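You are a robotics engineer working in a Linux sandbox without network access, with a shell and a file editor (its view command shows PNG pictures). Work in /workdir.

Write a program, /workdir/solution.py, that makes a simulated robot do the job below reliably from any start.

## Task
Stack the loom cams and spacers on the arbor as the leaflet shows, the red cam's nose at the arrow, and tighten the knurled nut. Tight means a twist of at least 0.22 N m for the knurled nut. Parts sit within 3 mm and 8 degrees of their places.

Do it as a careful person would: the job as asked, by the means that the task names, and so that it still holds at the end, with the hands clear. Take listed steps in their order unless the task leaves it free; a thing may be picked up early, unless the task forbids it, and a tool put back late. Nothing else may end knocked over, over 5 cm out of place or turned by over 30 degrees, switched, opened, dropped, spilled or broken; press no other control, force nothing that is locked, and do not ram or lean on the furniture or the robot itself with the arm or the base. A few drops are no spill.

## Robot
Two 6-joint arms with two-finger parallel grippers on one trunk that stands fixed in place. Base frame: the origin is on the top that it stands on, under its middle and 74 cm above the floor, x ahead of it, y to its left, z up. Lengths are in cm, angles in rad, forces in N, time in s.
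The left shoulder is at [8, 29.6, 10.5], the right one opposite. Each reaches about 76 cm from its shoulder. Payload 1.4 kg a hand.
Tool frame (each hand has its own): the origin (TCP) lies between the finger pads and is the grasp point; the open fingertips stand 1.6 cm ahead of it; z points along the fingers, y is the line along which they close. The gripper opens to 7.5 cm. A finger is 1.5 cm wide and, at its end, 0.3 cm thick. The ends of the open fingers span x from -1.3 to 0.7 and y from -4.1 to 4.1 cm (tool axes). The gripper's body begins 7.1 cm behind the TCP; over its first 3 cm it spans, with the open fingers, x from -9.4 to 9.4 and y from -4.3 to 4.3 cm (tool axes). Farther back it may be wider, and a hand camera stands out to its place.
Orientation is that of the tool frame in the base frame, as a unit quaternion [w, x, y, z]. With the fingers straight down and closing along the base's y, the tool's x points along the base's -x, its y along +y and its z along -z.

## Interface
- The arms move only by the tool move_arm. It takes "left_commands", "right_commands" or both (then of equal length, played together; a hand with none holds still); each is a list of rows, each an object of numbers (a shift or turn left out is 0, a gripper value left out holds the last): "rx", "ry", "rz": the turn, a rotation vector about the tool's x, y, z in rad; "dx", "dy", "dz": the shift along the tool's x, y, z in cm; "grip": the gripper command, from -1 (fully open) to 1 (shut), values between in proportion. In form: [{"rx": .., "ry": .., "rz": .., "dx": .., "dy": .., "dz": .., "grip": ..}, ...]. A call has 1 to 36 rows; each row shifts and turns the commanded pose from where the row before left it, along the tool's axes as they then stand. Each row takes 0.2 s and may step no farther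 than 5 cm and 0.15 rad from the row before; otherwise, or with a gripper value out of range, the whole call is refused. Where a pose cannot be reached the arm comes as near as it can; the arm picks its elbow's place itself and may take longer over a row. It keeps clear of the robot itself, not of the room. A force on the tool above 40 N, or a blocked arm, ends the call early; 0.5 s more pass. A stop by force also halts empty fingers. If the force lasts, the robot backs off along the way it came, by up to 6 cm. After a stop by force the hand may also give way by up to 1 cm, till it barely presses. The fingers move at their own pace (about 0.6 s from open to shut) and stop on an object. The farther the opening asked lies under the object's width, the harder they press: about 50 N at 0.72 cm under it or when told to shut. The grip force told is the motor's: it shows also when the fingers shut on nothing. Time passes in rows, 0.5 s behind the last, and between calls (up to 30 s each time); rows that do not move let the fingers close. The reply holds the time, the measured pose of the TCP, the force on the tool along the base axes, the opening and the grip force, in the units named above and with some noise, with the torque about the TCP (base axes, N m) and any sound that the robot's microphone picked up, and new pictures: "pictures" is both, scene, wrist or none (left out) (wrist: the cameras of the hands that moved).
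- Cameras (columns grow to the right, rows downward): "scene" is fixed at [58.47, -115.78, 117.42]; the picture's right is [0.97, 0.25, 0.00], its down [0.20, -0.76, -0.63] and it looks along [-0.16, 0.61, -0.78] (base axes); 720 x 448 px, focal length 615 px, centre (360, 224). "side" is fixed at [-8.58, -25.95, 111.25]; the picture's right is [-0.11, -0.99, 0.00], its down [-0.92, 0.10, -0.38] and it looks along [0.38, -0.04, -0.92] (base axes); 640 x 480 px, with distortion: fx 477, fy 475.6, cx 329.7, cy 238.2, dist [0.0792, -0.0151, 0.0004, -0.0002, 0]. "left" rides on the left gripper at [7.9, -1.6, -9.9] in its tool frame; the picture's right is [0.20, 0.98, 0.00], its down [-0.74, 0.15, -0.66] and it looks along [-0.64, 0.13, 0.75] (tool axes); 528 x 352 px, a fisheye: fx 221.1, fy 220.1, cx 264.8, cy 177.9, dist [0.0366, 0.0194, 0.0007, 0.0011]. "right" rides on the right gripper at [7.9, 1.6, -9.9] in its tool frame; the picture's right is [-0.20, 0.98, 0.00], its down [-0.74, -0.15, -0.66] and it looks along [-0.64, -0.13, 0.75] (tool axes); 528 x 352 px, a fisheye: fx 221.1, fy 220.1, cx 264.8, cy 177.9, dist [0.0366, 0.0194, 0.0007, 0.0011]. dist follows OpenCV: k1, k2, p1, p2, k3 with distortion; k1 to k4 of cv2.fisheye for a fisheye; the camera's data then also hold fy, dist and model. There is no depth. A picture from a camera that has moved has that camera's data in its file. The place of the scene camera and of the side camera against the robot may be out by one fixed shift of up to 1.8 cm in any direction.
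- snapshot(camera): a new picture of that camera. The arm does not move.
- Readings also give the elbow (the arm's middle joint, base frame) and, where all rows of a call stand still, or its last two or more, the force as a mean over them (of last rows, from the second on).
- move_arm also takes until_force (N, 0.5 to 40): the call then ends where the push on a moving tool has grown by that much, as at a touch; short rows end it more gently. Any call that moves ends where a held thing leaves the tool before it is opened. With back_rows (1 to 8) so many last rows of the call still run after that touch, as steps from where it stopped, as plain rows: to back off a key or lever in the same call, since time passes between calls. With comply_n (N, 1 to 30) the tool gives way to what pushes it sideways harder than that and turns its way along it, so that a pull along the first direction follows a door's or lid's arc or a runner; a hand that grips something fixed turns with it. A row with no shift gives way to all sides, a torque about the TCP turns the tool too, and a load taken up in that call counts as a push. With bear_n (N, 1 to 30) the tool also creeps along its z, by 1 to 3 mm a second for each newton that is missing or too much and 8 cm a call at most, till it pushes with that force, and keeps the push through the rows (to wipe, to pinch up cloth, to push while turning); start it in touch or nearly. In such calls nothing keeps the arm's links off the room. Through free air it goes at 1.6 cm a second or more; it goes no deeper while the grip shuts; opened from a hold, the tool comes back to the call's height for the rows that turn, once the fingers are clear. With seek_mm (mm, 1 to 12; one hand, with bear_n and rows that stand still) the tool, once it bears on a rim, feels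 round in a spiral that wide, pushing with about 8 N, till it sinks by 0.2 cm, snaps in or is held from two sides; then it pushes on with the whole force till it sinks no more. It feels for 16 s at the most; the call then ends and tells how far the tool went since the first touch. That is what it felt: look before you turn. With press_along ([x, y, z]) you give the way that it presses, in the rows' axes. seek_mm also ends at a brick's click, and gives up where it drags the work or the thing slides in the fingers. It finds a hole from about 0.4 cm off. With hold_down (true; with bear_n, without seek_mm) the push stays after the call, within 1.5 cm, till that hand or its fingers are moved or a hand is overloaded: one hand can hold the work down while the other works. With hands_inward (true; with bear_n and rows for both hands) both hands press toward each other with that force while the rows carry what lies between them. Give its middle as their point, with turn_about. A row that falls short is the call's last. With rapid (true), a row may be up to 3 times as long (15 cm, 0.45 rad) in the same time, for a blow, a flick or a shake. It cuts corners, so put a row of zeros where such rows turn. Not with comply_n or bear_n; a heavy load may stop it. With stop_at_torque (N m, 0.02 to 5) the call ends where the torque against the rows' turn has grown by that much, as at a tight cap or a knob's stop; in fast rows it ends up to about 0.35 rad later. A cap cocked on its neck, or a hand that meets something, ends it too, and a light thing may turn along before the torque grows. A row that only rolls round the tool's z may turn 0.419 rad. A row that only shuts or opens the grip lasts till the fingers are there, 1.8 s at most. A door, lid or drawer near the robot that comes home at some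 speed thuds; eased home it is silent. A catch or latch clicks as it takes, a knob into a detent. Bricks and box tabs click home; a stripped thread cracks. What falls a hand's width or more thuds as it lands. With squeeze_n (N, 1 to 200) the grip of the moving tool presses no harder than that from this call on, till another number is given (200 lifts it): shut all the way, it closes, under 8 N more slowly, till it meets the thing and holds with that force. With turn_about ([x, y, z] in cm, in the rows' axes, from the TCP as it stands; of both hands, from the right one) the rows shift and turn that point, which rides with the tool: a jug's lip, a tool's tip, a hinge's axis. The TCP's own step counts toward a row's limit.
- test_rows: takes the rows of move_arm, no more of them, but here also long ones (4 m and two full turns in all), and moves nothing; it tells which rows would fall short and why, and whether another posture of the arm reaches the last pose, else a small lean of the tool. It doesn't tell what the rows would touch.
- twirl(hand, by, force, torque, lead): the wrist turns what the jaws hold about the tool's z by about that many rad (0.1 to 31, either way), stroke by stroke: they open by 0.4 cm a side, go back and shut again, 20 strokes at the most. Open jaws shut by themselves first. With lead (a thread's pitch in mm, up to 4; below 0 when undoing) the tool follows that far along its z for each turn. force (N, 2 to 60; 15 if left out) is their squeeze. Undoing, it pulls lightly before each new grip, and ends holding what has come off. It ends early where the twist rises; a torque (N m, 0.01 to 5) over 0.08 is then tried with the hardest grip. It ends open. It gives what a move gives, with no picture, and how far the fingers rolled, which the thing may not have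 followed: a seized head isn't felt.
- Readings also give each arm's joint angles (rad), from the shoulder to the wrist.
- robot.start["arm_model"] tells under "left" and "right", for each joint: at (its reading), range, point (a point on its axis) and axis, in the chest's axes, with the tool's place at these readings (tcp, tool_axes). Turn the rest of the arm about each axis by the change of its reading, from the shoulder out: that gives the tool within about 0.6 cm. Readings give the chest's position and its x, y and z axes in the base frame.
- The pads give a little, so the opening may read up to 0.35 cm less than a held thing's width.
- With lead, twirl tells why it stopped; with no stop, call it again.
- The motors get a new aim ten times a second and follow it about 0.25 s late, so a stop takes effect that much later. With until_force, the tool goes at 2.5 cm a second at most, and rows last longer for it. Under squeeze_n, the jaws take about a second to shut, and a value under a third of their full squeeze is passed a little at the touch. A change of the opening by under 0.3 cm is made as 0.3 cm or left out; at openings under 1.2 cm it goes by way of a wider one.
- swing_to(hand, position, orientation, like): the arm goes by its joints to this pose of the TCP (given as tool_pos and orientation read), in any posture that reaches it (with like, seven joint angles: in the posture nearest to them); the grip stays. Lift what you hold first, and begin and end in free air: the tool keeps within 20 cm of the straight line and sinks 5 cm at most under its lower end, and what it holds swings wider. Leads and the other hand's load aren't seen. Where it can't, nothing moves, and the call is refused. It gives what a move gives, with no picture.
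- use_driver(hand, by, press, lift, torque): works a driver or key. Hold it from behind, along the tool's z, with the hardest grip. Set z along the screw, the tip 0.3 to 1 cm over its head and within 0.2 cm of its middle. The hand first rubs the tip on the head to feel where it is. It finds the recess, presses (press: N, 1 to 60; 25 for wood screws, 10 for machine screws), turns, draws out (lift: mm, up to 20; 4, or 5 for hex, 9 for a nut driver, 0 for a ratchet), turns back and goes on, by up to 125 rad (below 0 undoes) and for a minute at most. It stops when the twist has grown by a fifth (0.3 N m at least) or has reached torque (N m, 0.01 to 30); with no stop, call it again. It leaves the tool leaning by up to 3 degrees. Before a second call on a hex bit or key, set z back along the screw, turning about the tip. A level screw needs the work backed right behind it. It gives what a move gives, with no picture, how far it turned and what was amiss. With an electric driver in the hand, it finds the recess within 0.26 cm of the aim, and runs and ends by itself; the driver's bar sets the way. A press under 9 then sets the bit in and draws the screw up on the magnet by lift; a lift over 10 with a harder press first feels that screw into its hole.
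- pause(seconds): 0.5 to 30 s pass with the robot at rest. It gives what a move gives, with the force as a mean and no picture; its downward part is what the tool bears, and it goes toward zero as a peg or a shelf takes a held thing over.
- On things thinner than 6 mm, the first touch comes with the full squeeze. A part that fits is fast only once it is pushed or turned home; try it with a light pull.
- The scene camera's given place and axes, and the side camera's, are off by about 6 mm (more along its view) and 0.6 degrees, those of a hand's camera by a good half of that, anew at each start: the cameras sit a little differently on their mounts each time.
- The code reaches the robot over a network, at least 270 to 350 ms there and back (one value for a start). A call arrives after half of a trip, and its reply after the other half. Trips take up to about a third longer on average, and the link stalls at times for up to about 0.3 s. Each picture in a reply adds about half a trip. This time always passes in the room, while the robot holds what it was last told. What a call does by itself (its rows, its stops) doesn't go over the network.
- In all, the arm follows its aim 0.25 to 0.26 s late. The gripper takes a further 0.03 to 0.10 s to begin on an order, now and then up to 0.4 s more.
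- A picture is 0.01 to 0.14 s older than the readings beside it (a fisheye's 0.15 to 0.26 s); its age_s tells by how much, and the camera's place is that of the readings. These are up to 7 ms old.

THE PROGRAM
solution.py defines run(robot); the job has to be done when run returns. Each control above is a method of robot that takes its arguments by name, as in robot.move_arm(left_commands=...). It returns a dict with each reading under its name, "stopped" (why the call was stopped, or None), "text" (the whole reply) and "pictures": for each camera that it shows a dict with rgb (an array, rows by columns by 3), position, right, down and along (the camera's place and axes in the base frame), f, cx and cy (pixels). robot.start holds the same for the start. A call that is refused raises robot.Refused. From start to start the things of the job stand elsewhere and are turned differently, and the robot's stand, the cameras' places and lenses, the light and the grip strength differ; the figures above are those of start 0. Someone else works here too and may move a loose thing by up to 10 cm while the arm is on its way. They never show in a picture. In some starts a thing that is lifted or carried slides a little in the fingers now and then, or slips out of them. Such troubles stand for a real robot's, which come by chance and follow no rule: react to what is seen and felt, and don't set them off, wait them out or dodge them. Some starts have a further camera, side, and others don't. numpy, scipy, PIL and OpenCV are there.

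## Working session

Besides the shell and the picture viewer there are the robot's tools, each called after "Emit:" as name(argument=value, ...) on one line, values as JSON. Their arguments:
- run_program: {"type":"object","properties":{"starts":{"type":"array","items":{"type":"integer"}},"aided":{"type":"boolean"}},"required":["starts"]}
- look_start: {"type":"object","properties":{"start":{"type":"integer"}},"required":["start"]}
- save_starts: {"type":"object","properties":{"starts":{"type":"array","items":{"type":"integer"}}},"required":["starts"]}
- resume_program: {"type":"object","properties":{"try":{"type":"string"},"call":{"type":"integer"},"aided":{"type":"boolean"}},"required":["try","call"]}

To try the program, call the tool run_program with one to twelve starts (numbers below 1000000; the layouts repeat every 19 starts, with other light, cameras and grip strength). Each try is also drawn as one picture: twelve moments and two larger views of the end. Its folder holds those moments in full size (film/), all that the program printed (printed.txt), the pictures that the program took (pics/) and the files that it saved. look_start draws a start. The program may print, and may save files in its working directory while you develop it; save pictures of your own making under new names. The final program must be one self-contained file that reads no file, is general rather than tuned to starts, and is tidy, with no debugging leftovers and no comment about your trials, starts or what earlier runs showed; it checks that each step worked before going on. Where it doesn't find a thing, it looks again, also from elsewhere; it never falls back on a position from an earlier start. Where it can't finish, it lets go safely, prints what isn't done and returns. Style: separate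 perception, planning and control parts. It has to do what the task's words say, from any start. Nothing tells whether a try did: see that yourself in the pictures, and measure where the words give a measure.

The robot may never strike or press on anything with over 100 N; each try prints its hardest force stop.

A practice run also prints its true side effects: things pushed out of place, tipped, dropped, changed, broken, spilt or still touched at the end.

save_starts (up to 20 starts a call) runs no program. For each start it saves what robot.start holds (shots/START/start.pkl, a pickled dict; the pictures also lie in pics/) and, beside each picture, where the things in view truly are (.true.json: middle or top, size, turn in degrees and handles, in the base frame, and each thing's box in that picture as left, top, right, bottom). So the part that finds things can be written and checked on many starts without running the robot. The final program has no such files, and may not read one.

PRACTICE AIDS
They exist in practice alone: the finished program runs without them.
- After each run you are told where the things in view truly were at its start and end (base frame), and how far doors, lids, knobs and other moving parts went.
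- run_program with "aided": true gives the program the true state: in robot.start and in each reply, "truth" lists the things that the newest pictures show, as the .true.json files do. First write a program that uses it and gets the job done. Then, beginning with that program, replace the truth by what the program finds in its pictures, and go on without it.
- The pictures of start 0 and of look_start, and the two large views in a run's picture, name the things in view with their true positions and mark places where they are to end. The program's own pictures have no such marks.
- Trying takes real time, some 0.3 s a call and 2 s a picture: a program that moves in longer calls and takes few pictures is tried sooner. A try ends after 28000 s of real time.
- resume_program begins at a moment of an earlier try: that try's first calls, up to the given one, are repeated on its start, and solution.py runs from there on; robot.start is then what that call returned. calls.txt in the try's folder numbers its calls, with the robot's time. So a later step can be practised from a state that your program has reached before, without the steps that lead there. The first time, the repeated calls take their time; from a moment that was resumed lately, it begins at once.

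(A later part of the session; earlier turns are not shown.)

Emit:
run_program(starts=[57000,57001,57002,57003,57004,57005,57006,57007,57008,57009,57010,57011])

```text
start 57000: the program ran to its end; ended at 1239 s after 601 calls; force stops 0; side effects: none; picture: runs/036_start57000/film.png
truly, at the start (base frame, cm): loom cam middle [31.9, -8.1, 0.6], turned 159.0 degrees; cam spacer middle [14.4, -23.7, 0.6], turned -11.0 degrees; loom cam middle [41.2, -61.2, 0.6], turned -150.0 degrees; cam spacer middle [30.6, 6.9, 0.6], turned 32.0 degrees; loom cam middle [15.4, -8.0, 0.6], turned -93.0 degrees; cam spacer middle [27.5, -41.7, 0.6], turned -22.0 degrees; loom cam middle [52.4, -32.3, 0.6], turned 149.0 degrees; thrust collar middle [67.6, -38.6, 0.5], turned -156.0 degrees; knurled nut middle [62.8, -45.4, 0.9], turned 67.0 degrees; cam leaflet middle [61.1, -5.9, 13.3], turned -41.0 degrees
truly, at the end (base frame, cm): loom cam middle [34.6, -25.1, 3.6], turned -46.0 degrees; cam spacer middle [33.8, -24.1, 7.2], turned -108.0 degrees; loom cam middle [34.7, -23.4, 6.0], turned 45.0 degrees; cam spacer middle [33.7, -24.2, 9.6], turned -5.0 degrees; loom cam middle [32.9, -23.3, 8.4], turned 135.0 degrees; cam spacer middle [33.8, -24.2, 4.8], turned 142.0 degrees; loom cam middle [33.0, -25.0, 10.8], turned -135.0 degrees; thrust collar middle [33.8, -24.1, 11.9], turned -43.0 degrees; knurled nut middle [33.8, -24.2, 13.3], turned 119.0 degrees; cam leaflet middle [61.1, -5.9, 13.3], turned -41.0 degrees
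Done: all parts are seated on the arbor, and the nut took 0.35 N m.

start 57001: the program ran to its end; ended at 1148 s after 548 calls; force stops 0; side effects: none; picture: runs/036_start57001/film.png
truly, at the start (base frame, cm): loom cam middle [25.7, 24.8, 0.6], turned -15.0 degrees; cam spacer middle [17.6, 27.0, 0.6], turned -36.0 degrees; loom cam middle [9.2, -8.9, 0.6], turned 89.0 degrees; cam spacer middle [33.6, 45.1, 0.6], turned 157.0 degrees; loom cam middle [23.1, 51.7, 0.6], turned -130.0 degrees; cam spacer middle [4.6, 8.3, 0.6], turned 155.0 degrees; loom cam middle [24.4, -0.9, 0.6], turned 77.0 degrees; thrust collar middle [33.1, 4.4, 0.5], turned -1.0 degrees; knurled nut middle [37.1, -11.2, 0.9], turned 157.0 degrees; cam leaflet middle [54.6, 15.2, 13.3], turned -95.0 degrees
truly, at the end (base frame, cm): loom cam middle [21.8, 12.8, 3.6], turned -90.0 degrees; cam spacer middle [21.9, 14.0, 4.8], turned 5.0 degrees; loom cam middle [23.0, 14.0, 6.0], turned 1.0 degrees; cam spacer middle [21.8, 13.9, 9.6], turned -152.0 degrees; loom cam middle [21.8, 15.2, 8.4], turned 90.0 degrees; loom cam middle [20.6, 14.0, 10.8], turned 179.0 degrees; thrust collar middle [21.7, 14.0, 11.9], turned -61.0 degrees; knurled nut middle [21.8, 14.0, 13.3], turned 136.0 degrees
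Step 9: the knurled nut catches on the arbor.
Done: all parts are seated on the arbor, and the nut took 0.44 N m.

start 57002: the program ran to its end; ended at 1206 s after 539 calls; force stops 0; side effects: none; picture: runs/036_start57002/film.png
truly, at the start (base frame, cm): loom cam middle [28.8, 20.1, 0.6], turned 97.0 degrees; cam spacer middle [6.9, 7.0, 0.6], turned 102.0 degrees; loom cam middle [17.3, -16.1, 0.6], turned 74.0 degrees; cam spacer middle [27.1, 27.3, 0.6], turned 5.0 degrees; loom cam middle [24.4, 35.9, 0.6], turned 80.0 degrees; cam spacer middle [10.1, -1.4, 0.6], turned -44.0 degrees; loom cam middle [22.8, -2.2, 0.6], turned 54.0 degrees; thrust collar middle [32.7, -3.3, 0.5], turned -74.0 degrees; knurled nut middle [31.3, -23.7, 0.9], turned 110.0 degrees; cam leaflet middle [50.9, 6.8, 13.3], turned -86.0 degrees
truly, at the end (base frame, cm): loom cam middle [16.8, 7.8, 3.6], turned -90.0 degrees; cam spacer middle [16.8, 8.9, 4.8], turned -148.0 degrees; loom cam middle [18.0, 9.0, 6.0], turned 0.0 degrees; cam spacer middle [16.8, 9.1, 9.6], turned 45.0 degrees; loom cam middle [16.8, 10.2, 8.4], turned 90.0 degrees; cam spacer middle [16.8, 9.0, 7.2], turned 45.0 degrees; loom cam middle [15.6, 9.0, 10.8], turned 179.0 degrees; thrust collar middle [16.8, 9.0, 11.9], turned -136.0 degrees; knurled nut middle [16.8, 9.0, 13.3], turned 160.0 degrees
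truly, parts that move: fabric microscope focus knob turns from 0 (shut) to 280 (open) degrees: 0.9 at the start, 0.9 to 0.9 on the way, 0.9 at the end
Done: all parts are seated on the arbor, and the nut took 0.50 N m.

start 57003: the program ran to its end; ended at 1183 s after 550 calls; force stops 0; side effects: none; picture: runs/036_start57003/film.png
truly, at the start (base frame, cm): loom cam middle [47.5, 24.0, 0.6], turned 19.0 degrees; cam spacer middle [25.4, 42.2, 0.6], turned -144.0 degrees; loom cam middle [20.7, -9.9, 0.6], turned -125.0 degrees; cam spacer middle [47.5, 40.3, 0.6], turned 166.0 degrees; loom cam middle [44.1, 55.8, 0.6], turned -123.0 degrees; cam spacer middle [29.6, 9.1, 0.6], turned 140.0 degrees; loom cam middle [23.2, 14.4, 0.6], turned 50.0 degrees; thrust collar middle [26.0, 31.2, 0.5], turned -166.0 degrees; knurled nut middle [23.2, -22.0, 0.9], turned -33.0 degrees
truly, at the end (base frame, cm): loom cam middle [31.6, 21.9, 3.6], turned -134.0 degrees; cam spacer middle [32.4, 22.8, 7.2], turned -97.0 degrees; loom cam middle [33.2, 22.0, 6.0], turned -45.0 degrees; cam spacer middle [32.4, 22.8, 9.6], turned 151.0 degrees; loom cam middle [33.3, 23.6, 8.4], turned 45.0 degrees; cam spacer middle [32.4, 22.7, 4.8], turned 78.0 degrees; loom cam middle [31.6, 23.6, 10.8], turned 135.0 degrees; thrust collar middle [32.3, 22.7, 11.9], turned 178.0 degrees; knurled nut middle [32.4, 22.8, 13.3], turned -168.0 degrees
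Step 9: the knurled nut is not where it was seen.
Done: all parts are seated on the arbor, and the nut took 0.36 N m.

start 57004: the program ran to its end; ended at 1508 s after 724 calls; force stops 0; side effects: none; picture: runs/036_start57004/film.png
truly, at the start (base frame, cm): loom cam middle [31.8, 12.9, 0.6], turned -145.0 degrees; cam spacer middle [0.8, 8.9, 0.6], turned 9.0 degrees; loom cam middle [26.9, -27.5, 0.6], turned 126.0 degrees; cam spacer middle [28.7, 30.2, 0.6], turned -46.0 degrees; loom cam middle [27.2, 41.7, 0.6], turned -73.0 degrees; cam spacer middle [4.9, -15.4, 0.6], turned -170.0 degrees; loom cam middle [30.2, 1.1, 0.6], turned -78.0 degrees; thrust collar middle [36.0, -9.7, 0.5], turned -43.0 degrees; knurled nut middle [40.1, -32.5, 0.9], turned -72.0 degrees; cam leaflet middle [54.0, 14.7, 13.3], turned -96.0 degrees
truly, at the end (base frame, cm): loom cam middle [21.8, 2.8, 3.6], turned -90.0 degrees; cam spacer middle [21.8, 4.0, 4.8], turned -70.0 degrees; loom cam middle [23.0, 4.0, 6.0], turned 0.0 degrees; cam spacer middle [21.8, 4.0, 9.6], turned 64.0 degrees; loom cam middle [21.8, 5.2, 8.4], turned 91.0 degrees; cam spacer middle [21.8, 3.9, 7.2], turned 67.0 degrees; loom cam middle [20.6, 4.0, 10.8], turned -180.0 degrees; thrust collar middle [21.8, 4.0, 11.9], turned 129.0 degrees; knurled nut middle [21.8, 4.0, 13.3], turned -122.0 degrees
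Step 7: the left arm stopped short: stopped in row 8 (left hand): the held thing left the tool; the commanded pose is now the measured one.
Done: all parts are seated on the arbor, and the nut took 0.44 N m.

start 57005: the program ran to its end; ended at 1326 s after 727 calls; force stops 0; side effects: none; picture: runs/036_start57005/film.png
truly, at the start (base frame, cm): loom cam middle [33.7, 23.5, 0.6], turned 105.0 degrees; cam spacer middle [39.7, 33.2, 0.6], turned -38.0 degrees; loom cam middle [30.8, -25.1, 0.6], turned 179.0 degrees; cam spacer middle [32.1, 36.0, 0.6], turned 80.0 degrees; loom cam middle [22.5, 28.2, 0.6], turned -140.0 degrees; cam spacer middle [15.4, -0.2, 0.6], turned 157.0 degrees; loom cam middle [36.0, -7.7, 0.6], turned -177.0 degrees; thrust collar middle [13.0, -16.2, 0.5], turned 150.0 degrees; knurled nut middle [44.1, -12.8, 0.9], turned -59.0 degrees; cam leaflet middle [60.3, 2.9, 13.3], turned -91.0 degrees
truly, at the end (base frame, cm): loom cam middle [26.8, 2.8, 3.6], turned -90.0 degrees; cam spacer middle [26.7, 4.0, 7.2], turned -110.0 degrees; loom cam middle [28.0, 4.0, 6.0], turned 0.0 degrees; cam spacer middle [26.7, 4.0, 9.6], turned 160.0 degrees; loom cam middle [26.8, 5.2, 8.4], turned 90.0 degrees; cam spacer middle [26.9, 4.0, 4.8], turned 107.0 degrees; loom cam middle [25.6, 4.0, 10.8], turned 179.0 degrees; thrust collar middle [26.9, 4.0, 11.9], turned 69.0 degrees; knurled nut middle [26.8, 4.0, 13.3], turned -47.0 degrees
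Step 5: the left arm stopped short: stopped in row 17 (left hand): the held thing left the tool; the commanded pose is now the measured one.
Done: all parts are seated on the arbor, and the nut took 0.39 N m.

start 57006: the program ran to its end; ended at 1170 s after 553 calls; force stops 0; side effects: none; picture: runs/036_start57006/film.png
truly, at the start (base frame, cm): loom cam middle [45.9, 28.2, 0.6], turned -161.0 degrees; cam spacer middle [32.2, 35.9, 0.6], turned -102.0 degrees; loom cam middle [6.4, 13.1, 0.6], turned -85.0 degrees; cam spacer middle [60.3, 32.3, 0.6], turned -121.0 degrees; loom cam middle [44.1, 43.8, 0.6], turned -168.0 degrees; cam spacer middle [15.6, 31.6, 0.6], turned 102.0 degrees; loom cam middle [37.3, 8.6, 0.6], turned 65.0 degrees; thrust collar middle [6.0, -10.7, 0.5], turned 131.0 degrees; knurled nut middle [17.4, 3.4, 0.9], turned 118.0 degrees; cam leaflet middle [50.5, -3.7, 13.3], turned -138.0 degrees
truly, at the end (base frame, cm): loom cam middle [31.5, 21.9, 3.6], turned -134.0 degrees; cam spacer middle [32.3, 22.8, 9.6], turned -6.0 degrees; loom cam middle [33.3, 21.9, 6.0], turned -45.0 degrees; cam spacer middle [32.4, 22.8, 7.2], turned 103.0 degrees; loom cam middle [33.2, 23.6, 8.4], turned 45.0 degrees; cam spacer middle [32.4, 22.8, 4.8], turned -76.0 degrees; loom cam middle [31.5, 23.6, 10.8], turned 134.0 degrees; thrust collar middle [32.4, 22.7, 11.9], turned 35.0 degrees; knurled nut middle [32.4, 22.8, 13.3], turned 130.0 degrees; cam leaflet middle [50.5, -3.7, 13.3], turned -138.0 degrees
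Step 2: the left arm stopped short: stopped in row 22 (left hand): the held thing left the tool; the commanded pose is now the measured one.
Done: all parts are seated on the arbor, and the nut took 0.44 N m.

start 57007: the program ran to its end; ended at 1409 s after 617 calls; force stops 0; side effects: none; picture: runs/036_start57007/film.png
truly, at the start (base frame, cm): loom cam middle [29.3, 35.3, 0.6], turned -41.0 degrees; cam spacer middle [18.1, 36.6, 0.6], turned -113.0 degrees; loom cam middle [20.8, -8.6, 0.6], turned 113.0 degrees; cam spacer middle [40.8, 46.0, 0.6], turned -14.0 degrees; loom cam middle [14.3, 47.8, 0.6], turned 33.0 degrees; cam spacer middle [14.1, -0.5, 0.6], turned -143.0 degrees; loom cam middle [28.8, 1.1, 0.6], turned 90.0 degrees; thrust collar middle [22.6, -26.4, 0.5], turned 92.0 degrees; knurled nut middle [13.2, -19.9, 0.9], turned -159.0 degrees; cam leaflet middle [54.9, 18.0, 13.3], turned -88.0 degrees
truly, at the end (base frame, cm): loom cam middle [21.8, 12.8, 3.6], turned -90.0 degrees; cam spacer middle [21.8, 14.1, 7.2], turned -113.0 degrees; loom cam middle [23.0, 14.0, 6.0], turned -1.0 degrees; cam spacer middle [21.7, 14.0, 9.6], turned -144.0 degrees; loom cam middle [21.8, 15.2, 8.4], turned 90.0 degrees; loom cam middle [20.6, 14.0, 10.8], turned -180.0 degrees; thrust collar middle [21.8, 14.1, 11.9], turned -22.0 degrees; knurled nut middle [21.8, 14.0, 13.3], turned -111.0 degrees
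Done: all parts are seated on the arbor, and the nut took 0.37 N m.

start 57008: the program ran to its end; ended at 1440 s after 607 calls; force stops 0; side effects: none; picture: runs/036_start57008/film.png
truly, at the start (base frame, cm): loom cam middle [34.0, 39.2, 0.6], turned -105.0 degrees; cam spacer middle [24.4, 33.6, 0.6], turned -119.0 degrees; loom cam middle [8.5, -13.4, 0.6], turned 7.0 degrees; cam spacer middle [37.7, 53.6, 0.6], turned -133.0 degrees; loom cam middle [12.9, 50.1, 0.6], turned -63.0 degrees; cam spacer middle [22.7, 7.2, 0.6], turned -135.0 degrees; loom cam middle [42.1, 9.4, 0.6], turned 129.0 degrees; thrust collar middle [37.6, -10.2, 0.5], turned 153.0 degrees; knurled nut middle [28.9, -14.9, 0.9], turned -61.0 degrees; cam leaflet middle [59.9, 24.6, 13.3], turned -93.0 degrees
truly, at the end (base frame, cm): loom cam middle [26.8, 17.8, 3.6], turned -90.0 degrees; cam spacer middle [26.8, 19.1, 7.2], turned 1.0 degrees; loom cam middle [28.0, 19.0, 6.0], turned 0.0 degrees; cam spacer middle [26.7, 19.0, 9.6], turned 157.0 degrees; loom cam middle [26.8, 20.2, 8.4], turned 89.0 degrees; cam spacer middle [26.7, 19.0, 4.8], turned 64.0 degrees; loom cam middle [25.6, 19.0, 10.8], turned -180.0 degrees; thrust collar middle [26.8, 19.0, 11.9], turned -54.0 degrees; knurled nut middle [26.8, 19.0, 13.3], turned -158.0 degrees
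Step 3: the left arm stopped short: stopped in row 5 (left hand): the held thing left the tool; the commanded pose is now the measured one.
Done: all parts are seated on the arbor, and the nut took 0.37 N m.

start 57009: the program ran to its end; ended at 1387 s after 612 calls; force stops 0; side effects: none; picture: runs/036_start57009/film.png
truly, at the start (base frame, cm): loom cam middle [36.6, 13.1, 0.6], turned -39.0 degrees; cam spacer middle [29.5, 22.3, 0.6], turned -61.0 degrees; loom cam middle [34.1, -14.3, 0.6], turned 153.0 degrees; cam spacer middle [34.8, 39.5, 0.6], turned -37.0 degrees; loom cam middle [15.6, 43.0, 0.6], turned 92.0 degrees; cam spacer middle [7.9, -8.9, 0.6], turned -154.0 degrees; loom cam middle [22.6, -5.7, 0.6], turned 176.0 degrees; thrust collar middle [15.8, 5.3, 0.5], turned 153.0 degrees; knurled nut middle [33.8, -28.3, 0.9], turned 176.0 degrees; cam leaflet middle [60.1, 4.3, 13.3], turned -96.0 degrees
truly, at the end (base frame, cm): loom cam middle [26.8, 7.8, 3.6], turned -90.0 degrees; loom cam middle [28.0, 9.0, 6.0], turned -1.0 degrees; cam spacer middle [26.8, 9.0, 9.6], turned 43.0 degrees; loom cam middle [26.8, 10.2, 8.4], turned 90.0 degrees; cam spacer middle [26.8, 9.0, 7.2], turned -121.0 degrees; loom cam middle [25.6, 9.0, 10.8], turned 180.0 degrees; thrust collar middle [26.7, 9.0, 11.9], turned -42.0 degrees; knurled nut middle [26.8, 9.0, 13.3], turned 123.0 degrees
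Step 3: the right arm stopped short: stopped in row 21 (right hand): the held thing left the tool; the commanded pose is now the measured one.
Step 3: the left arm stopped short: stopped in row 9 (left hand): the held thing left the tool; the commanded pose is now the measured one.
Done: all parts are seated on the arbor, and the nut took 0.37 N m.

start 57010: the program ran to its end; ended at 1382 s after 606 calls; force stops 0; side effects: none; picture: runs/036_start57010/film.png
truly, at the start (base frame, cm): loom cam middle [32.7, 15.2, 0.6], turned 93.0 degrees; cam spacer middle [17.7, 27.0, 0.6], turned 136.0 degrees; loom cam middle [13.2, -9.7, 0.6], turned 90.0 degrees; cam spacer middle [40.5, 32.0, 0.6], turned -131.0 degrees; loom cam middle [19.5, 47.8, 0.6], turned -79.0 degrees; cam spacer middle [24.7, -2.1, 0.6], turned -129.0 degrees; loom cam middle [35.1, 1.6, 0.6], turned 67.0 degrees; thrust collar middle [28.9, -28.6, 0.5], turned -55.0 degrees; knurled nut middle [27.5, -16.9, 0.9], turned 69.0 degrees; cam leaflet middle [55.4, 18.5, 13.3], turned -89.0 degrees
truly, at the end (base frame, cm): loom cam middle [21.8, 7.8, 3.6], turned -90.0 degrees; cam spacer middle [21.8, 9.0, 9.6], turned 164.0 degrees; loom cam middle [23.0, 9.0, 6.0], turned 0.0 degrees; cam spacer middle [21.8, 9.0, 7.2], turned 178.0 degrees; loom cam middle [21.8, 10.2, 8.4], turned 89.0 degrees; loom cam middle [20.6, 9.0, 10.8], turned 180.0 degrees; thrust collar middle [21.7, 9.0, 11.9], turned 133.0 degrees; knurled nut middle [21.8, 9.0, 13.3], turned -167.0 degrees
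Step 6: the left arm stopped short: out of reach.
Done: all parts are seated on the arbor, and the nut took 0.35 N m.

start 57011: the program ran to its end; ended at 1222 s after 579 calls; force stops 0; side effects: none; picture: runs/036_start57011/film.png
truly, at the start (base frame, cm): loom cam middle [35.6, 21.6, 0.6], turned -136.0 degrees; cam spacer middle [13.1, 14.6, 0.6], turned -35.0 degrees; loom cam middle [27.2, -19.7, 0.6], turned -117.0 degrees; cam spacer middle [45.3, 38.8, 0.6], turned 145.0 degrees; loom cam middle [25.5, 28.0, 0.6], turned -40.0 degrees; cam spacer middle [15.1, -6.3, 0.6], turned -141.0 degrees; loom cam middle [25.5, -7.7, 0.6], turned 28.0 degrees; thrust collar middle [32.9, -31.5, 0.5], turned -130.0 degrees; knurled nut middle [38.9, -20.1, 0.9], turned -5.0 degrees; cam leaflet middle [57.3, 2.4, 13.3], turned -80.0 degrees
truly, at the end (base frame, cm): loom cam middle [26.8, 7.8, 3.6], turned -90.0 degrees; cam spacer middle [26.9, 9.0, 4.8], turned 115.0 degrees; loom cam middle [28.0, 9.0, 6.0], turned 0.0 degrees; cam spacer middle [26.8, 9.0, 9.6], turned 104.0 degrees; loom cam middle [26.8, 10.2, 8.4], turned 90.0 degrees; cam spacer middle [26.7, 9.0, 7.2], turned 29.0 degrees; loom cam middle [25.6, 9.0, 10.8], turned 180.0 degrees; thrust collar middle [26.8, 9.0, 11.9], turned 161.0 degrees; knurled nut middle [26.8, 9.0, 13.3], turned -164.0 degrees
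Done: all parts are seated on the arbor, and the nut took 0.35 N m.
```

```bash
cd /workdir; cat > dev/endpics.py <<'E'
import sys,glob,cv2,numpy as np
rows=[]
for d in sorted(glob.glob(f'/workdir/runs/{sys.argv[1]}_start*')):
    F=sorted(glob.glob(d+'/film/*.png')); a,b=(cv2.imread(f) for f in (F[0],F[-1]))
    ga,gb=(cv2.cvtColor(x,cv2.COLOR_BGR2GRAY) for x in (a,b))
    im=cv2.resize(np.dstack([gb,gb,ga]),(480,300),interpolation=cv2.INTER_AREA); cv2.putText(im,d.split('start')[1],(4,16),0,.55,(0,255,255),2); rows.append(im)
while len(rows)%4: rows.append(0*rows[0])
cv2.imwrite('/workdir/v/ends.png',np.vstack([np.hstack(rows[i:i+4]) for i in range(0,len(rows),4)]))
E
python dev/endpics.py 036
```

```text
(no output)
```

View /workdir/v/ends.png

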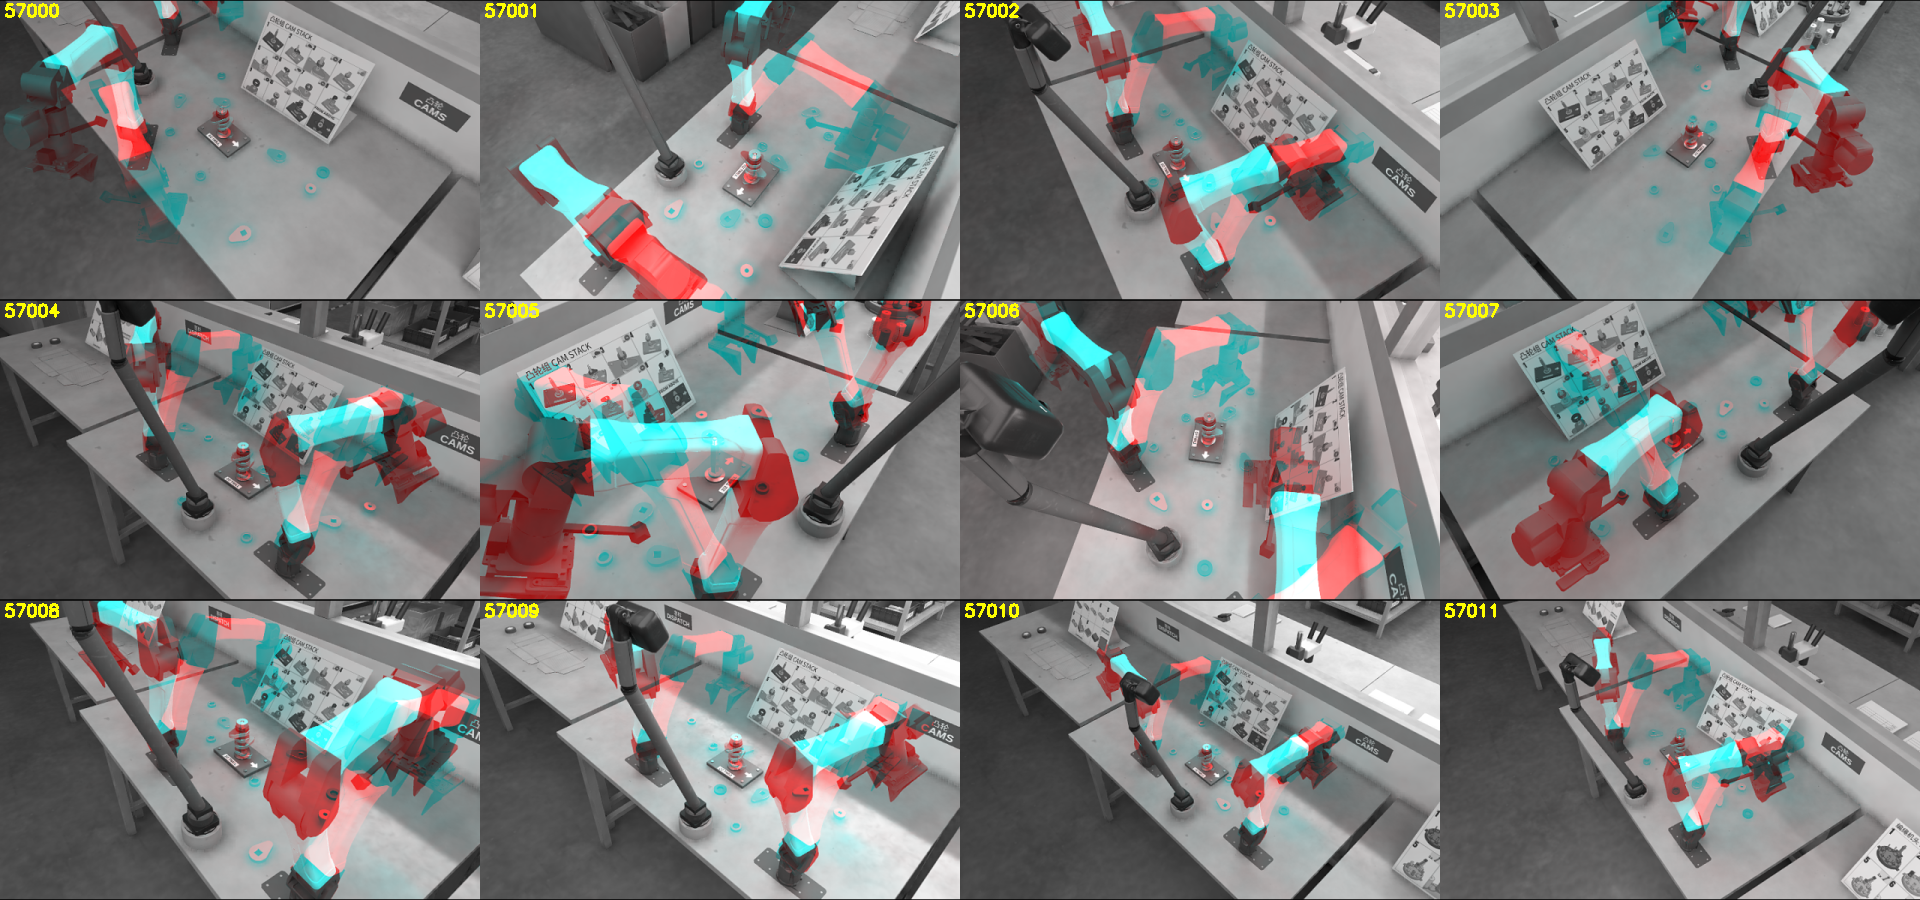

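Emit:
run_program(starts=[57012,57013,57014,57015,57016,57017,57018,123457,250250,400003,812345,999983])

```text
start 57012: the program ran to its end; ended at 1157 s after 528 calls; force stops 0; side effects: none; picture: runs/037_start57012/film.png
truly, at the start (base frame, cm): loom cam middle [22.3, 31.0, 0.6], turned 84.0 degrees; cam spacer middle [35.6, 39.9, 0.6], turned -139.0 degrees; loom cam middle [25.2, -8.0, 0.6], turned 63.0 degrees; cam spacer middle [40.9, 47.0, 0.6], turned -176.0 degrees; loom cam middle [22.2, 50.9, 0.6], turned 19.0 degrees; cam spacer middle [19.4, 3.2, 0.6], turned -115.0 degrees; loom cam middle [42.2, -0.2, 0.6], turned 149.0 degrees; thrust collar middle [36.9, 25.8, 0.5], turned -1.0 degrees; knurled nut middle [37.9, -13.4, 0.9], turned 151.0 degrees; cam leaflet middle [59.7, 18.6, 13.3], turned -95.0 degrees
truly, at the end (base frame, cm): loom cam middle [26.8, 17.8, 3.6], turned -90.0 degrees; cam spacer middle [26.8, 19.0, 7.2], turned -121.0 degrees; loom cam middle [28.0, 19.0, 6.0], turned -1.0 degrees; cam spacer middle [26.7, 19.0, 9.6], turned 74.0 degrees; loom cam middle [26.8, 20.2, 8.4], turned 90.0 degrees; cam spacer middle [26.8, 19.0, 4.8], turned 27.0 degrees; loom cam middle [25.6, 19.0, 10.8], turned -180.0 degrees; thrust collar middle [26.8, 19.1, 11.9], turned 59.0 degrees; knurled nut middle [26.8, 19.0, 13.3], turned -56.0 degrees
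Done: all parts are seated on the arbor, and the nut took 0.41 N m.

start 57013: the program ran to its end; ended at 381 s after 172 calls; force stops 0; side effects: none; picture: runs/037_start57013/film.png
truly, at the start (base frame, cm): loom cam middle [47.8, 27.1, 0.6], turned -5.0 degrees; cam spacer middle [29.9, 32.4, 0.6], turned 68.0 degrees; loom cam middle [18.1, 1.5, 0.6], turned 168.0 degrees; cam spacer middle [56.1, 36.5, 0.6], turned 153.0 degrees; loom cam middle [33.2, 50.7, 0.6], turned 125.0 degrees; cam spacer middle [17.0, 32.4, 0.6], turned 152.0 degrees; loom cam middle [40.2, 15.0, 0.6], turned 24.0 degrees; thrust collar middle [-0.5, 13.8, 0.5], turned -28.0 degrees; knurled nut middle [18.8, -12.8, 0.9], turned -132.0 degrees; cam leaflet middle [54.5, 3.4, 13.3], turned -131.0 degrees
truly, at the end (base frame, cm): loom cam middle [31.6, 21.9, 3.6], turned -135.0 degrees; cam spacer middle [32.4, 22.8, 4.8], turned 172.0 degrees; loom cam middle [18.1, 1.5, 0.6], turned 168.0 degrees; cam spacer middle [56.1, 36.5, 0.6], turned 153.0 degrees; loom cam middle [33.2, 50.7, 0.6], turned 125.0 degrees; cam spacer middle [17.0, 32.4, 0.6], turned 152.0 degrees; loom cam middle [40.2, 15.0, 0.6], turned 24.0 degrees; thrust collar middle [-0.5, 13.8, 0.5], turned -28.0 degrees; knurled nut middle [18.8, -12.8, 0.9], turned -132.0 degrees; cam leaflet middle [54.5, 3.4, 13.3], turned -131.0 degrees
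Step 3: the left arm stopped short: out of reach.
Step 3: the left arm stopped short: out of reach.
Step 3: the left arm stopped short: out of reach.
Step 3: the left arm stopped short: out of reach.
Step 3: the left arm stopped short: out of reach.
Step 3: the left arm stopped short: out of reach.
Step 3: the left arm stopped short: out of reach.
Step 3: the left arm stopped short: out of reach.
Step 3: the left arm stopped short: out of reach.
Step 3: the left arm stopped short: out of reach.
Step 3: the left arm stopped short: out of reach.
Step 3: the left arm stopped short: out of reach.
Step 3: the left arm stopped short: out of reach.
Step 3: the left arm stopped short: out of reach.
Step 3: the left arm stopped short: out of reach.
Step 3: the left arm stopped short: out of reach.
Step 3: the left arm stopped short: out of reach.
Step 3: the left arm stopped short: out of reach.
Step 3: the left arm stopped short: out of reach.
Step 3: the left arm stopped short: out of reach.
Step 3: the left arm stopped short: out of reach.
Step 3: the left arm stopped short: out of reach.
Step 3: the left arm stopped short: out of reach.
Step 3: the left arm stopped short: out of reach.
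Step 3: the left arm stopped short: out of reach.
Step 3: the left arm stopped short: out of reach.
Step 3: the left arm stopped short: out of reach.
Step 3: the left arm stopped short: out of reach.
Step 3: the left arm stopped short: out of reach.
Step 3: the left arm stopped short: out of reach.
Stopped: the yellow cam did not go on after 30 mishaps.  Not done: yellow cam, spacer, green cam, spacer, blue cam, thrust collar, knurled nut.
On drawing back: the left arm stopped short: out of reach.
On drawing back: the left arm stopped short: out of reach.
On drawing back: the left arm stopped short: out of reach.

start 57014: the program ran to its end; ended at 1148 s after 547 calls; force stops 0; side effects: none; picture: runs/037_start57014/film.png
truly, at the start (base frame, cm): loom cam middle [29.8, 20.1, 0.6], turned -142.0 degrees; cam spacer middle [25.5, 34.8, 0.6], turned 145.0 degrees; loom cam middle [24.1, -19.4, 0.6], turned -110.0 degrees; cam spacer middle [44.5, 36.1, 0.6], turned -45.0 degrees; loom cam middle [34.4, 46.3, 0.6], turned 25.0 degrees; cam spacer middle [13.0, 5.5, 0.6], turned 62.0 degrees; loom cam middle [34.0, -13.2, 0.6], turned -29.0 degrees; thrust collar middle [44.8, 4.8, 0.5], turned 11.0 degrees; knurled nut middle [39.5, -23.2, 0.9], turned 64.0 degrees; cam leaflet middle [58.9, 10.2, 13.3], turned -90.0 degrees
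truly, at the end (base frame, cm): loom cam middle [26.8, 7.8, 3.6], turned -90.0 degrees; cam spacer middle [26.9, 9.0, 7.2], turned 106.0 degrees; loom cam middle [28.0, 9.0, 6.0], turned 0.0 degrees; cam spacer middle [26.8, 9.0, 9.6], turned -85.0 degrees; loom cam middle [26.8, 10.2, 8.4], turned 89.0 degrees; cam spacer middle [26.8, 8.9, 4.8], turned -177.0 degrees; loom cam middle [25.6, 9.0, 10.8], turned 180.0 degrees; thrust collar middle [26.7, 9.0, 11.9], turned 2.0 degrees; knurled nut middle [26.8, 9.0, 13.3], turned 44.0 degrees
Done: all parts are seated on the arbor, and the nut took 0.41 N m.

start 57015: the program ran to its end; ended at 1267 s after 609 calls; force stops 0; side effects: none; picture: runs/037_start57015/film.png
truly, at the start (base frame, cm): loom cam middle [37.2, 20.5, 0.6], turned -113.0 degrees; cam spacer middle [18.7, 11.8, 0.6], turned -71.0 degrees; loom cam middle [20.7, -14.0, 0.6], turned -15.0 degrees; cam spacer middle [42.0, 29.6, 0.6], turned -169.0 degrees; loom cam middle [25.2, 31.1, 0.6], turned -73.0 degrees; cam spacer middle [11.7, 2.6, 0.6], turned -112.0 degrees; loom cam middle [42.0, -3.5, 0.6], turned -130.0 degrees; thrust collar middle [30.8, -28.1, 0.5], turned -40.0 degrees; knurled nut middle [36.0, -16.3, 0.9], turned -144.0 degrees; cam leaflet middle [59.1, 12.5, 13.3], turned -87.0 degrees
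truly, at the end (base frame, cm): loom cam middle [26.8, 7.8, 3.6], turned -90.0 degrees; cam spacer middle [26.9, 9.0, 4.8], turned -71.0 degrees; loom cam middle [28.0, 9.0, 6.0], turned 0.0 degrees; cam spacer middle [26.8, 9.1, 9.6], turned 141.0 degrees; loom cam middle [26.8, 10.2, 8.4], turned 90.0 degrees; cam spacer middle [26.8, 9.1, 7.2], turned -64.0 degrees; loom cam middle [25.6, 9.0, 10.8], turned 179.0 degrees; thrust collar middle [26.8, 9.0, 11.9], turned 157.0 degrees; knurled nut middle [26.8, 9.0, 13.3], turned 171.0 degrees
Step 4: the spacer is not where it was seen.
Step 8: the right arm stopped short: stopped in row 5 (right hand): the held thing left the tool; the commanded pose is now the measured one.
Done: all parts are seated on the arbor, and the nut took 0.38 N m.

start 57016: the program ran to its end; ended at 1235 s after 606 calls; force stops 0; side effects: none; picture: runs/037_start57016/film.png
truly, at the start (base frame, cm): loom cam middle [24.4, 21.3, 0.6], turned 44.0 degrees; cam spacer middle [27.6, 30.2, 0.6], turned -46.0 degrees; loom cam middle [21.6, -22.4, 0.6], turned -113.0 degrees; cam spacer middle [43.9, 41.9, 0.6], turned -150.0 degrees; loom cam middle [16.4, 40.4, 0.6], turned 126.0 degrees; cam spacer middle [22.8, -4.7, 0.6], turned -46.0 degrees; loom cam middle [34.6, -11.8, 0.6], turned 53.0 degrees; thrust collar middle [43.0, -22.4, 0.5], turned -92.0 degrees; knurled nut middle [41.3, -31.2, 0.9], turned 66.0 degrees; cam leaflet middle [55.8, 12.1, 13.3], turned -86.0 degrees
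truly, at the end (base frame, cm): loom cam middle [26.8, 7.8, 3.6], turned -91.0 degrees; cam spacer middle [26.7, 9.0, 7.2], turned 73.0 degrees; loom cam middle [28.0, 9.0, 6.0], turned 0.0 degrees; cam spacer middle [26.8, 9.0, 9.6], turned 179.0 degrees; loom cam middle [26.8, 10.2, 8.4], turned 89.0 degrees; cam spacer middle [26.8, 9.0, 4.8], turned 175.0 degrees; loom cam middle [25.6, 9.0, 10.8], turned 179.0 degrees; thrust collar middle [26.7, 9.0, 11.9], turned -32.0 degrees; knurled nut middle [26.8, 9.0, 13.3], turned 109.0 degrees
Step 7: the right arm stopped short: out of reach.
Done: all parts are seated on the arbor, and the nut took 0.39 N m.

start 57017: the program ran to its end; ended at 1245 s after 571 calls; force stops 0; side effects: none; picture: runs/037_start57017/film.png
truly, at the start (base frame, cm): loom cam middle [29.7, 20.6, 0.6], turned -135.0 degrees; cam spacer middle [11.4, 14.0, 0.6], turned -11.0 degrees; loom cam middle [14.8, -17.4, 0.6], turned -8.0 degrees; cam spacer middle [30.3, 38.2, 0.6], turned -44.0 degrees; loom cam middle [25.5, 49.6, 0.6], turned 154.0 degrees; cam spacer middle [23.0, -15.7, 0.6], turned 156.0 degrees; loom cam middle [30.8, -0.1, 0.6], turned -120.0 degrees; thrust collar middle [33.1, 8.4, 0.5], turned -170.0 degrees; knurled nut middle [44.4, -24.1, 0.9], turned -122.0 degrees; cam leaflet middle [53.8, 8.6, 13.3], turned -97.0 degrees
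truly, at the end (base frame, cm): loom cam middle [21.8, 7.8, 3.6], turned -89.0 degrees; cam spacer middle [21.8, 9.0, 9.6], turned 87.0 degrees; loom cam middle [23.0, 9.0, 6.0], turned 0.0 degrees; loom cam middle [21.8, 10.2, 8.4], turned 90.0 degrees; loom cam middle [20.6, 9.0, 10.8], turned 179.0 degrees; thrust collar middle [21.8, 8.9, 11.9], turned -62.0 degrees; knurled nut middle [21.8, 9.0, 13.3], turned -27.0 degrees
Step 2: the spacer is not where it was seen.
Done: all parts are seated on the arbor, and the nut took 0.42 N m.

start 57018: the program ran to its end; ended at 1404 s after 644 calls; force stops 0; side effects: none; picture: runs/037_start57018/film.png
truly, at the start (base frame, cm): loom cam middle [32.4, 16.7, 0.6], turned -75.0 degrees; cam spacer middle [25.1, 16.4, 0.6], turned 114.0 degrees; loom cam middle [6.0, -11.3, 0.6], turned 72.0 degrees; cam spacer middle [28.3, 39.3, 0.6], turned 72.0 degrees; loom cam middle [28.8, 27.2, 0.6], turned 78.0 degrees; cam spacer middle [28.7, -21.9, 0.6], turned -148.0 degrees; loom cam middle [36.6, -12.7, 0.6], turned 32.0 degrees; thrust collar middle [39.9, -3.9, 0.5], turned -35.0 degrees; knurled nut middle [36.9, -22.5, 0.9], turned -130.0 degrees; cam leaflet middle [57.7, -8.2, 13.3], turned -88.0 degrees
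truly, at the end (base frame, cm): loom cam middle [26.8, 2.8, 3.6], turned -89.0 degrees; cam spacer middle [26.9, 3.9, 4.8], turned 105.0 degrees; loom cam middle [28.0, 4.0, 6.0], turned 0.0 degrees; cam spacer middle [26.8, 4.1, 9.6], turned -17.0 degrees; loom cam middle [26.8, 5.2, 8.4], turned 90.0 degrees; cam spacer middle [26.8, 4.1, 7.2], turned 152.0 degrees; loom cam middle [25.6, 4.0, 10.8], turned 180.0 degrees; thrust collar middle [26.8, 4.1, 11.9], turned 28.0 degrees; knurled nut middle [26.8, 4.0, 13.3], turned 152.0 degrees
Step 8: the thrust collar does not come to rest over the arbor.
Step 8: the thrust collar does not come to rest over the arbor.
Step 9: the knurled nut is not where it was seen.
Done: all parts are seated on the arbor, and the nut took 0.45 N m.

start 123457: the program ran to its end; ended at 1175 s after 556 calls; force stops 0; side effects: none; picture: runs/037_start123457/film.png
truly, at the start (base frame, cm): loom cam middle [29.8, 20.1, 0.6], turned -142.0 degrees; cam spacer middle [25.5, 34.8, 0.6], turned 145.0 degrees; loom cam middle [24.1, -19.4, 0.6], turned -110.0 degrees; cam spacer middle [44.5, 36.1, 0.6], turned -45.0 degrees; loom cam middle [34.4, 46.3, 0.6], turned 25.0 degrees; cam spacer middle [13.0, 5.5, 0.6], turned 62.0 degrees; loom cam middle [34.0, -13.2, 0.6], turned -29.0 degrees; thrust collar middle [44.8, 4.8, 0.5], turned 11.0 degrees; knurled nut middle [39.5, -23.2, 0.9], turned 64.0 degrees; cam leaflet middle [58.9, 10.2, 13.3], turned -90.0 degrees
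truly, at the end (base frame, cm): loom cam middle [26.8, 7.8, 3.6], turned -90.0 degrees; cam spacer middle [26.8, 9.0, 7.2], turned 135.0 degrees; loom cam middle [28.0, 9.0, 6.0], turned 0.0 degrees; cam spacer middle [26.8, 8.9, 9.6], turned -75.0 degrees; loom cam middle [26.8, 10.2, 8.4], turned 90.0 degrees; cam spacer middle [26.7, 9.0, 4.8], turned -178.0 degrees; loom cam middle [25.6, 9.0, 10.8], turned 180.0 degrees; thrust collar middle [26.8, 9.0, 11.9], turned -149.0 degrees; knurled nut middle [26.8, 9.0, 13.3], turned 152.0 degrees
Step 7: the blue cam is not where it was seen.
Done: all parts are seated on the arbor, and the nut took 0.42 N m.

start 250250: the program ran to its end; ended at 1218 s after 561 calls; force stops 0; side effects: none; picture: runs/037_start250250/film.png
truly, at the start (base frame, cm): loom cam middle [25.7, 24.8, 0.6], turned -15.0 degrees; cam spacer middle [17.6, 27.0, 0.6], turned -36.0 degrees; loom cam middle [9.2, -8.9, 0.6], turned 89.0 degrees; cam spacer middle [33.6, 45.1, 0.6], turned 157.0 degrees; loom cam middle [23.1, 51.7, 0.6], turned -130.0 degrees; cam spacer middle [4.6, 8.3, 0.6], turned 155.0 degrees; loom cam middle [24.4, -0.9, 0.6], turned 77.0 degrees; thrust collar middle [33.1, 4.4, 0.5], turned -1.0 degrees; knurled nut middle [37.1, -11.2, 0.9], turned 157.0 degrees; cam leaflet middle [54.6, 15.2, 13.3], turned -95.0 degrees
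truly, at the end (base frame, cm): loom cam middle [21.8, 12.8, 3.6], turned -90.0 degrees; cam spacer middle [21.9, 14.0, 4.8], turned 3.0 degrees; loom cam middle [23.0, 14.0, 6.0], turned 0.0 degrees; cam spacer middle [21.7, 14.0, 9.6], turned 47.0 degrees; loom cam middle [21.8, 15.2, 8.4], turned 89.0 degrees; cam spacer middle [21.8, 14.0, 7.2], turned -124.0 degrees; loom cam middle [20.6, 14.0, 10.8], turned 180.0 degrees; thrust collar middle [21.8, 14.0, 11.9], turned -50.0 degrees; knurled nut middle [21.8, 14.0, 13.3], turned 95.0 degrees
Step 1: the left arm stopped short: out of reach.
Done: all parts are seated on the arbor, and the nut took 0.47 N m.

start 400003: the program ran to its end; ended at 1358 s after 625 calls; force stops 0; side effects: none; picture: runs/037_start400003/film.png
truly, at the start (base frame, cm): loom cam middle [37.2, 20.5, 0.6], turned -113.0 degrees; cam spacer middle [18.7, 11.8, 0.6], turned -71.0 degrees; loom cam middle [20.7, -14.0, 0.6], turned -15.0 degrees; cam spacer middle [42.0, 29.6, 0.6], turned -169.0 degrees; loom cam middle [25.2, 31.1, 0.6], turned -73.0 degrees; cam spacer middle [11.7, 2.6, 0.6], turned -112.0 degrees; loom cam middle [42.0, -3.5, 0.6], turned -130.0 degrees; thrust collar middle [30.8, -28.1, 0.5], turned -40.0 degrees; knurled nut middle [36.0, -16.3, 0.9], turned -144.0 degrees; cam leaflet middle [59.1, 12.5, 13.3], turned -87.0 degrees
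truly, at the end (base frame, cm): loom cam middle [26.8, 7.8, 3.6], turned -90.0 degrees; cam spacer middle [26.8, 9.0, 4.8], turned 168.0 degrees; loom cam middle [28.0, 9.0, 6.0], turned 0.0 degrees; cam spacer middle [26.8, 9.0, 9.6], turned 171.0 degrees; loom cam middle [26.8, 10.2, 8.4], turned 89.0 degrees; cam spacer middle [26.8, 9.1, 7.2], turned -13.0 degrees; loom cam middle [25.6, 9.0, 10.8], turned -180.0 degrees; thrust collar middle [26.8, 9.0, 11.9], turned -160.0 degrees; knurled nut middle [26.8, 9.0, 13.3], turned -63.0 degrees
Step 7: the right arm stopped short: out of reach.
Step 9: the right arm stopped short: stopped in row 9 (right hand): the held thing left the tool; the commanded pose is now the measured one.
Done: all parts are seated on the arbor, and the nut took 0.44 N m.

start 812345: the program ran to its end; ended at 1418 s after 700 calls; force stops 0; side effects: none; picture: runs/037_start812345/film.png
truly, at the start (base frame, cm): loom cam middle [31.9, -8.1, 0.6], turned 159.0 degrees; cam spacer middle [14.4, -23.7, 0.6], turned -11.0 degrees; loom cam middle [41.2, -61.2, 0.6], turned -150.0 degrees; cam spacer middle [30.6, 6.9, 0.6], turned 32.0 degrees; loom cam middle [15.4, -8.0, 0.6], turned -93.0 degrees; cam spacer middle [27.5, -41.7, 0.6], turned -22.0 degrees; loom cam middle [52.4, -32.3, 0.6], turned 149.0 degrees; thrust collar middle [67.6, -38.6, 0.5], turned -156.0 degrees; knurled nut middle [62.8, -45.4, 0.9], turned 67.0 degrees; cam leaflet middle [61.1, -5.9, 13.3], turned -41.0 degrees
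truly, at the end (base frame, cm): loom cam middle [34.6, -25.0, 3.6], turned -45.0 degrees; cam spacer middle [33.8, -24.2, 7.2], turned -97.0 degrees; loom cam middle [34.6, -23.4, 6.0], turned 45.0 degrees; cam spacer middle [33.8, -24.2, 9.6], turned -25.0 degrees; loom cam middle [32.9, -23.3, 8.4], turned 135.0 degrees; cam spacer middle [33.8, -24.1, 4.8], turned 23.0 degrees; loom cam middle [33.0, -25.1, 10.8], turned -135.0 degrees; thrust collar middle [33.8, -24.2, 11.9], turned -151.0 degrees; knurled nut middle [33.8, -24.2, 13.3], turned 11.0 degrees; cam leaflet middle [61.1, -5.9, 13.3], turned -41.0 degrees
Step 5: the right arm stopped short: stopped in row 7 (right hand): the held thing left the tool; the commanded pose is now the measured one.
Step 5: the right arm stopped short: stopped in row 9 (right hand): the held thing left the tool; the commanded pose is now the measured one.
Step 8: the right arm stopped short: stopped in row 9 (right hand): the held thing left the tool; the commanded pose is now the measured one.
Step 9: the right arm stopped short: stopped in row 4 (right hand): the held thing left the tool; the commanded pose is now the measured one.
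Step 9: the knurled nut is not where it was seen.
Done: all parts are seated on the arbor, and the nut took 0.38 N m.

start 999983: the program ran to its end; ended at 1190 s after 533 calls; force stops 0; side effects: none; picture: runs/037_start999983/film.png
truly, at the start (base frame, cm): loom cam middle [47.8, 27.1, 0.6], turned -5.0 degrees; cam spacer middle [29.9, 32.4, 0.6], turned 68.0 degrees; loom cam middle [18.1, 1.5, 0.6], turned 168.0 degrees; cam spacer middle [56.1, 36.5, 0.6], turned 153.0 degrees; loom cam middle [33.2, 50.7, 0.6], turned 125.0 degrees; cam spacer middle [17.0, 32.4, 0.6], turned 152.0 degrees; loom cam middle [40.2, 15.0, 0.6], turned 24.0 degrees; thrust collar middle [-0.5, 13.8, 0.5], turned -28.0 degrees; knurled nut middle [18.8, -12.8, 0.9], turned -132.0 degrees; cam leaflet middle [54.5, 3.4, 13.3], turned -131.0 degrees
truly, at the end (base frame, cm): loom cam middle [31.6, 21.9, 3.6], turned -134.0 degrees; cam spacer middle [32.4, 22.8, 4.8], turned 50.0 degrees; loom cam middle [33.2, 21.9, 6.0], turned -45.0 degrees; cam spacer middle [32.4, 22.7, 9.6], turned 134.0 degrees; loom cam middle [33.3, 23.6, 8.4], turned 45.0 degrees; cam spacer middle [32.4, 22.8, 7.2], turned -164.0 degrees; loom cam middle [31.5, 23.6, 10.8], turned 135.0 degrees; thrust collar middle [32.3, 22.7, 11.9], turned 106.0 degrees; knurled nut middle [32.4, 22.8, 13.3], turned 88.0 degrees; cam leaflet middle [54.5, 3.4, 13.3], turned -131.0 degrees
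Done: all parts are seated on the arbor, and the nut took 0.42 N m.
```

```bash
cd /workdir; ls runs/037_start57013 runs/037_start57013/pics | tail -14; sed -n '98,120p' runs/037_start57013/calls.txt; cat dev/e3.py
```

```text
105_left.json
105_left.png
107_left.json
107_left.png
110_left.json
110_left.png
114_left.json
114_left.png
120_left.json
120_left.png
126_left.json
126_left.png
131_right.json
131_right.png
98 257.6 s move_arm
99 259.3 s move_arm
100 259.7 s snapshot
101 268.5 s move_arm
102 273.7 s move_arm
103 280.0 s move_arm
104 280.4 s snapshot
105 282.5 s move_arm
106 288.8 s move_arm
107 297.0 s move_arm
108 304.6 s move_arm
109 306.0 s move_arm
110 307.1 s move_arm
111 308.4 s move_arm
112 309.5 s move_arm
113 310.7 s move_arm
114 311.9 s move_arm
115 313.1 s move_arm
116 314.2 s move_arm
117 315.5 s move_arm
118 316.6 s move_arm
119 317.9 s move_arm
120 318.9 s move_arm
real_run=run; real_init=Job.__init__
def init(s,robot):
    global JOB
    real_init(s,robot); JOB=s
Job.__init__=init
def run(robot):
    R=Recorder(robot)
    try: real_run(R)
    except Exception: print(traceback.format_exc()[-600:])
    print('calls',len(R.log)); R.save()
```

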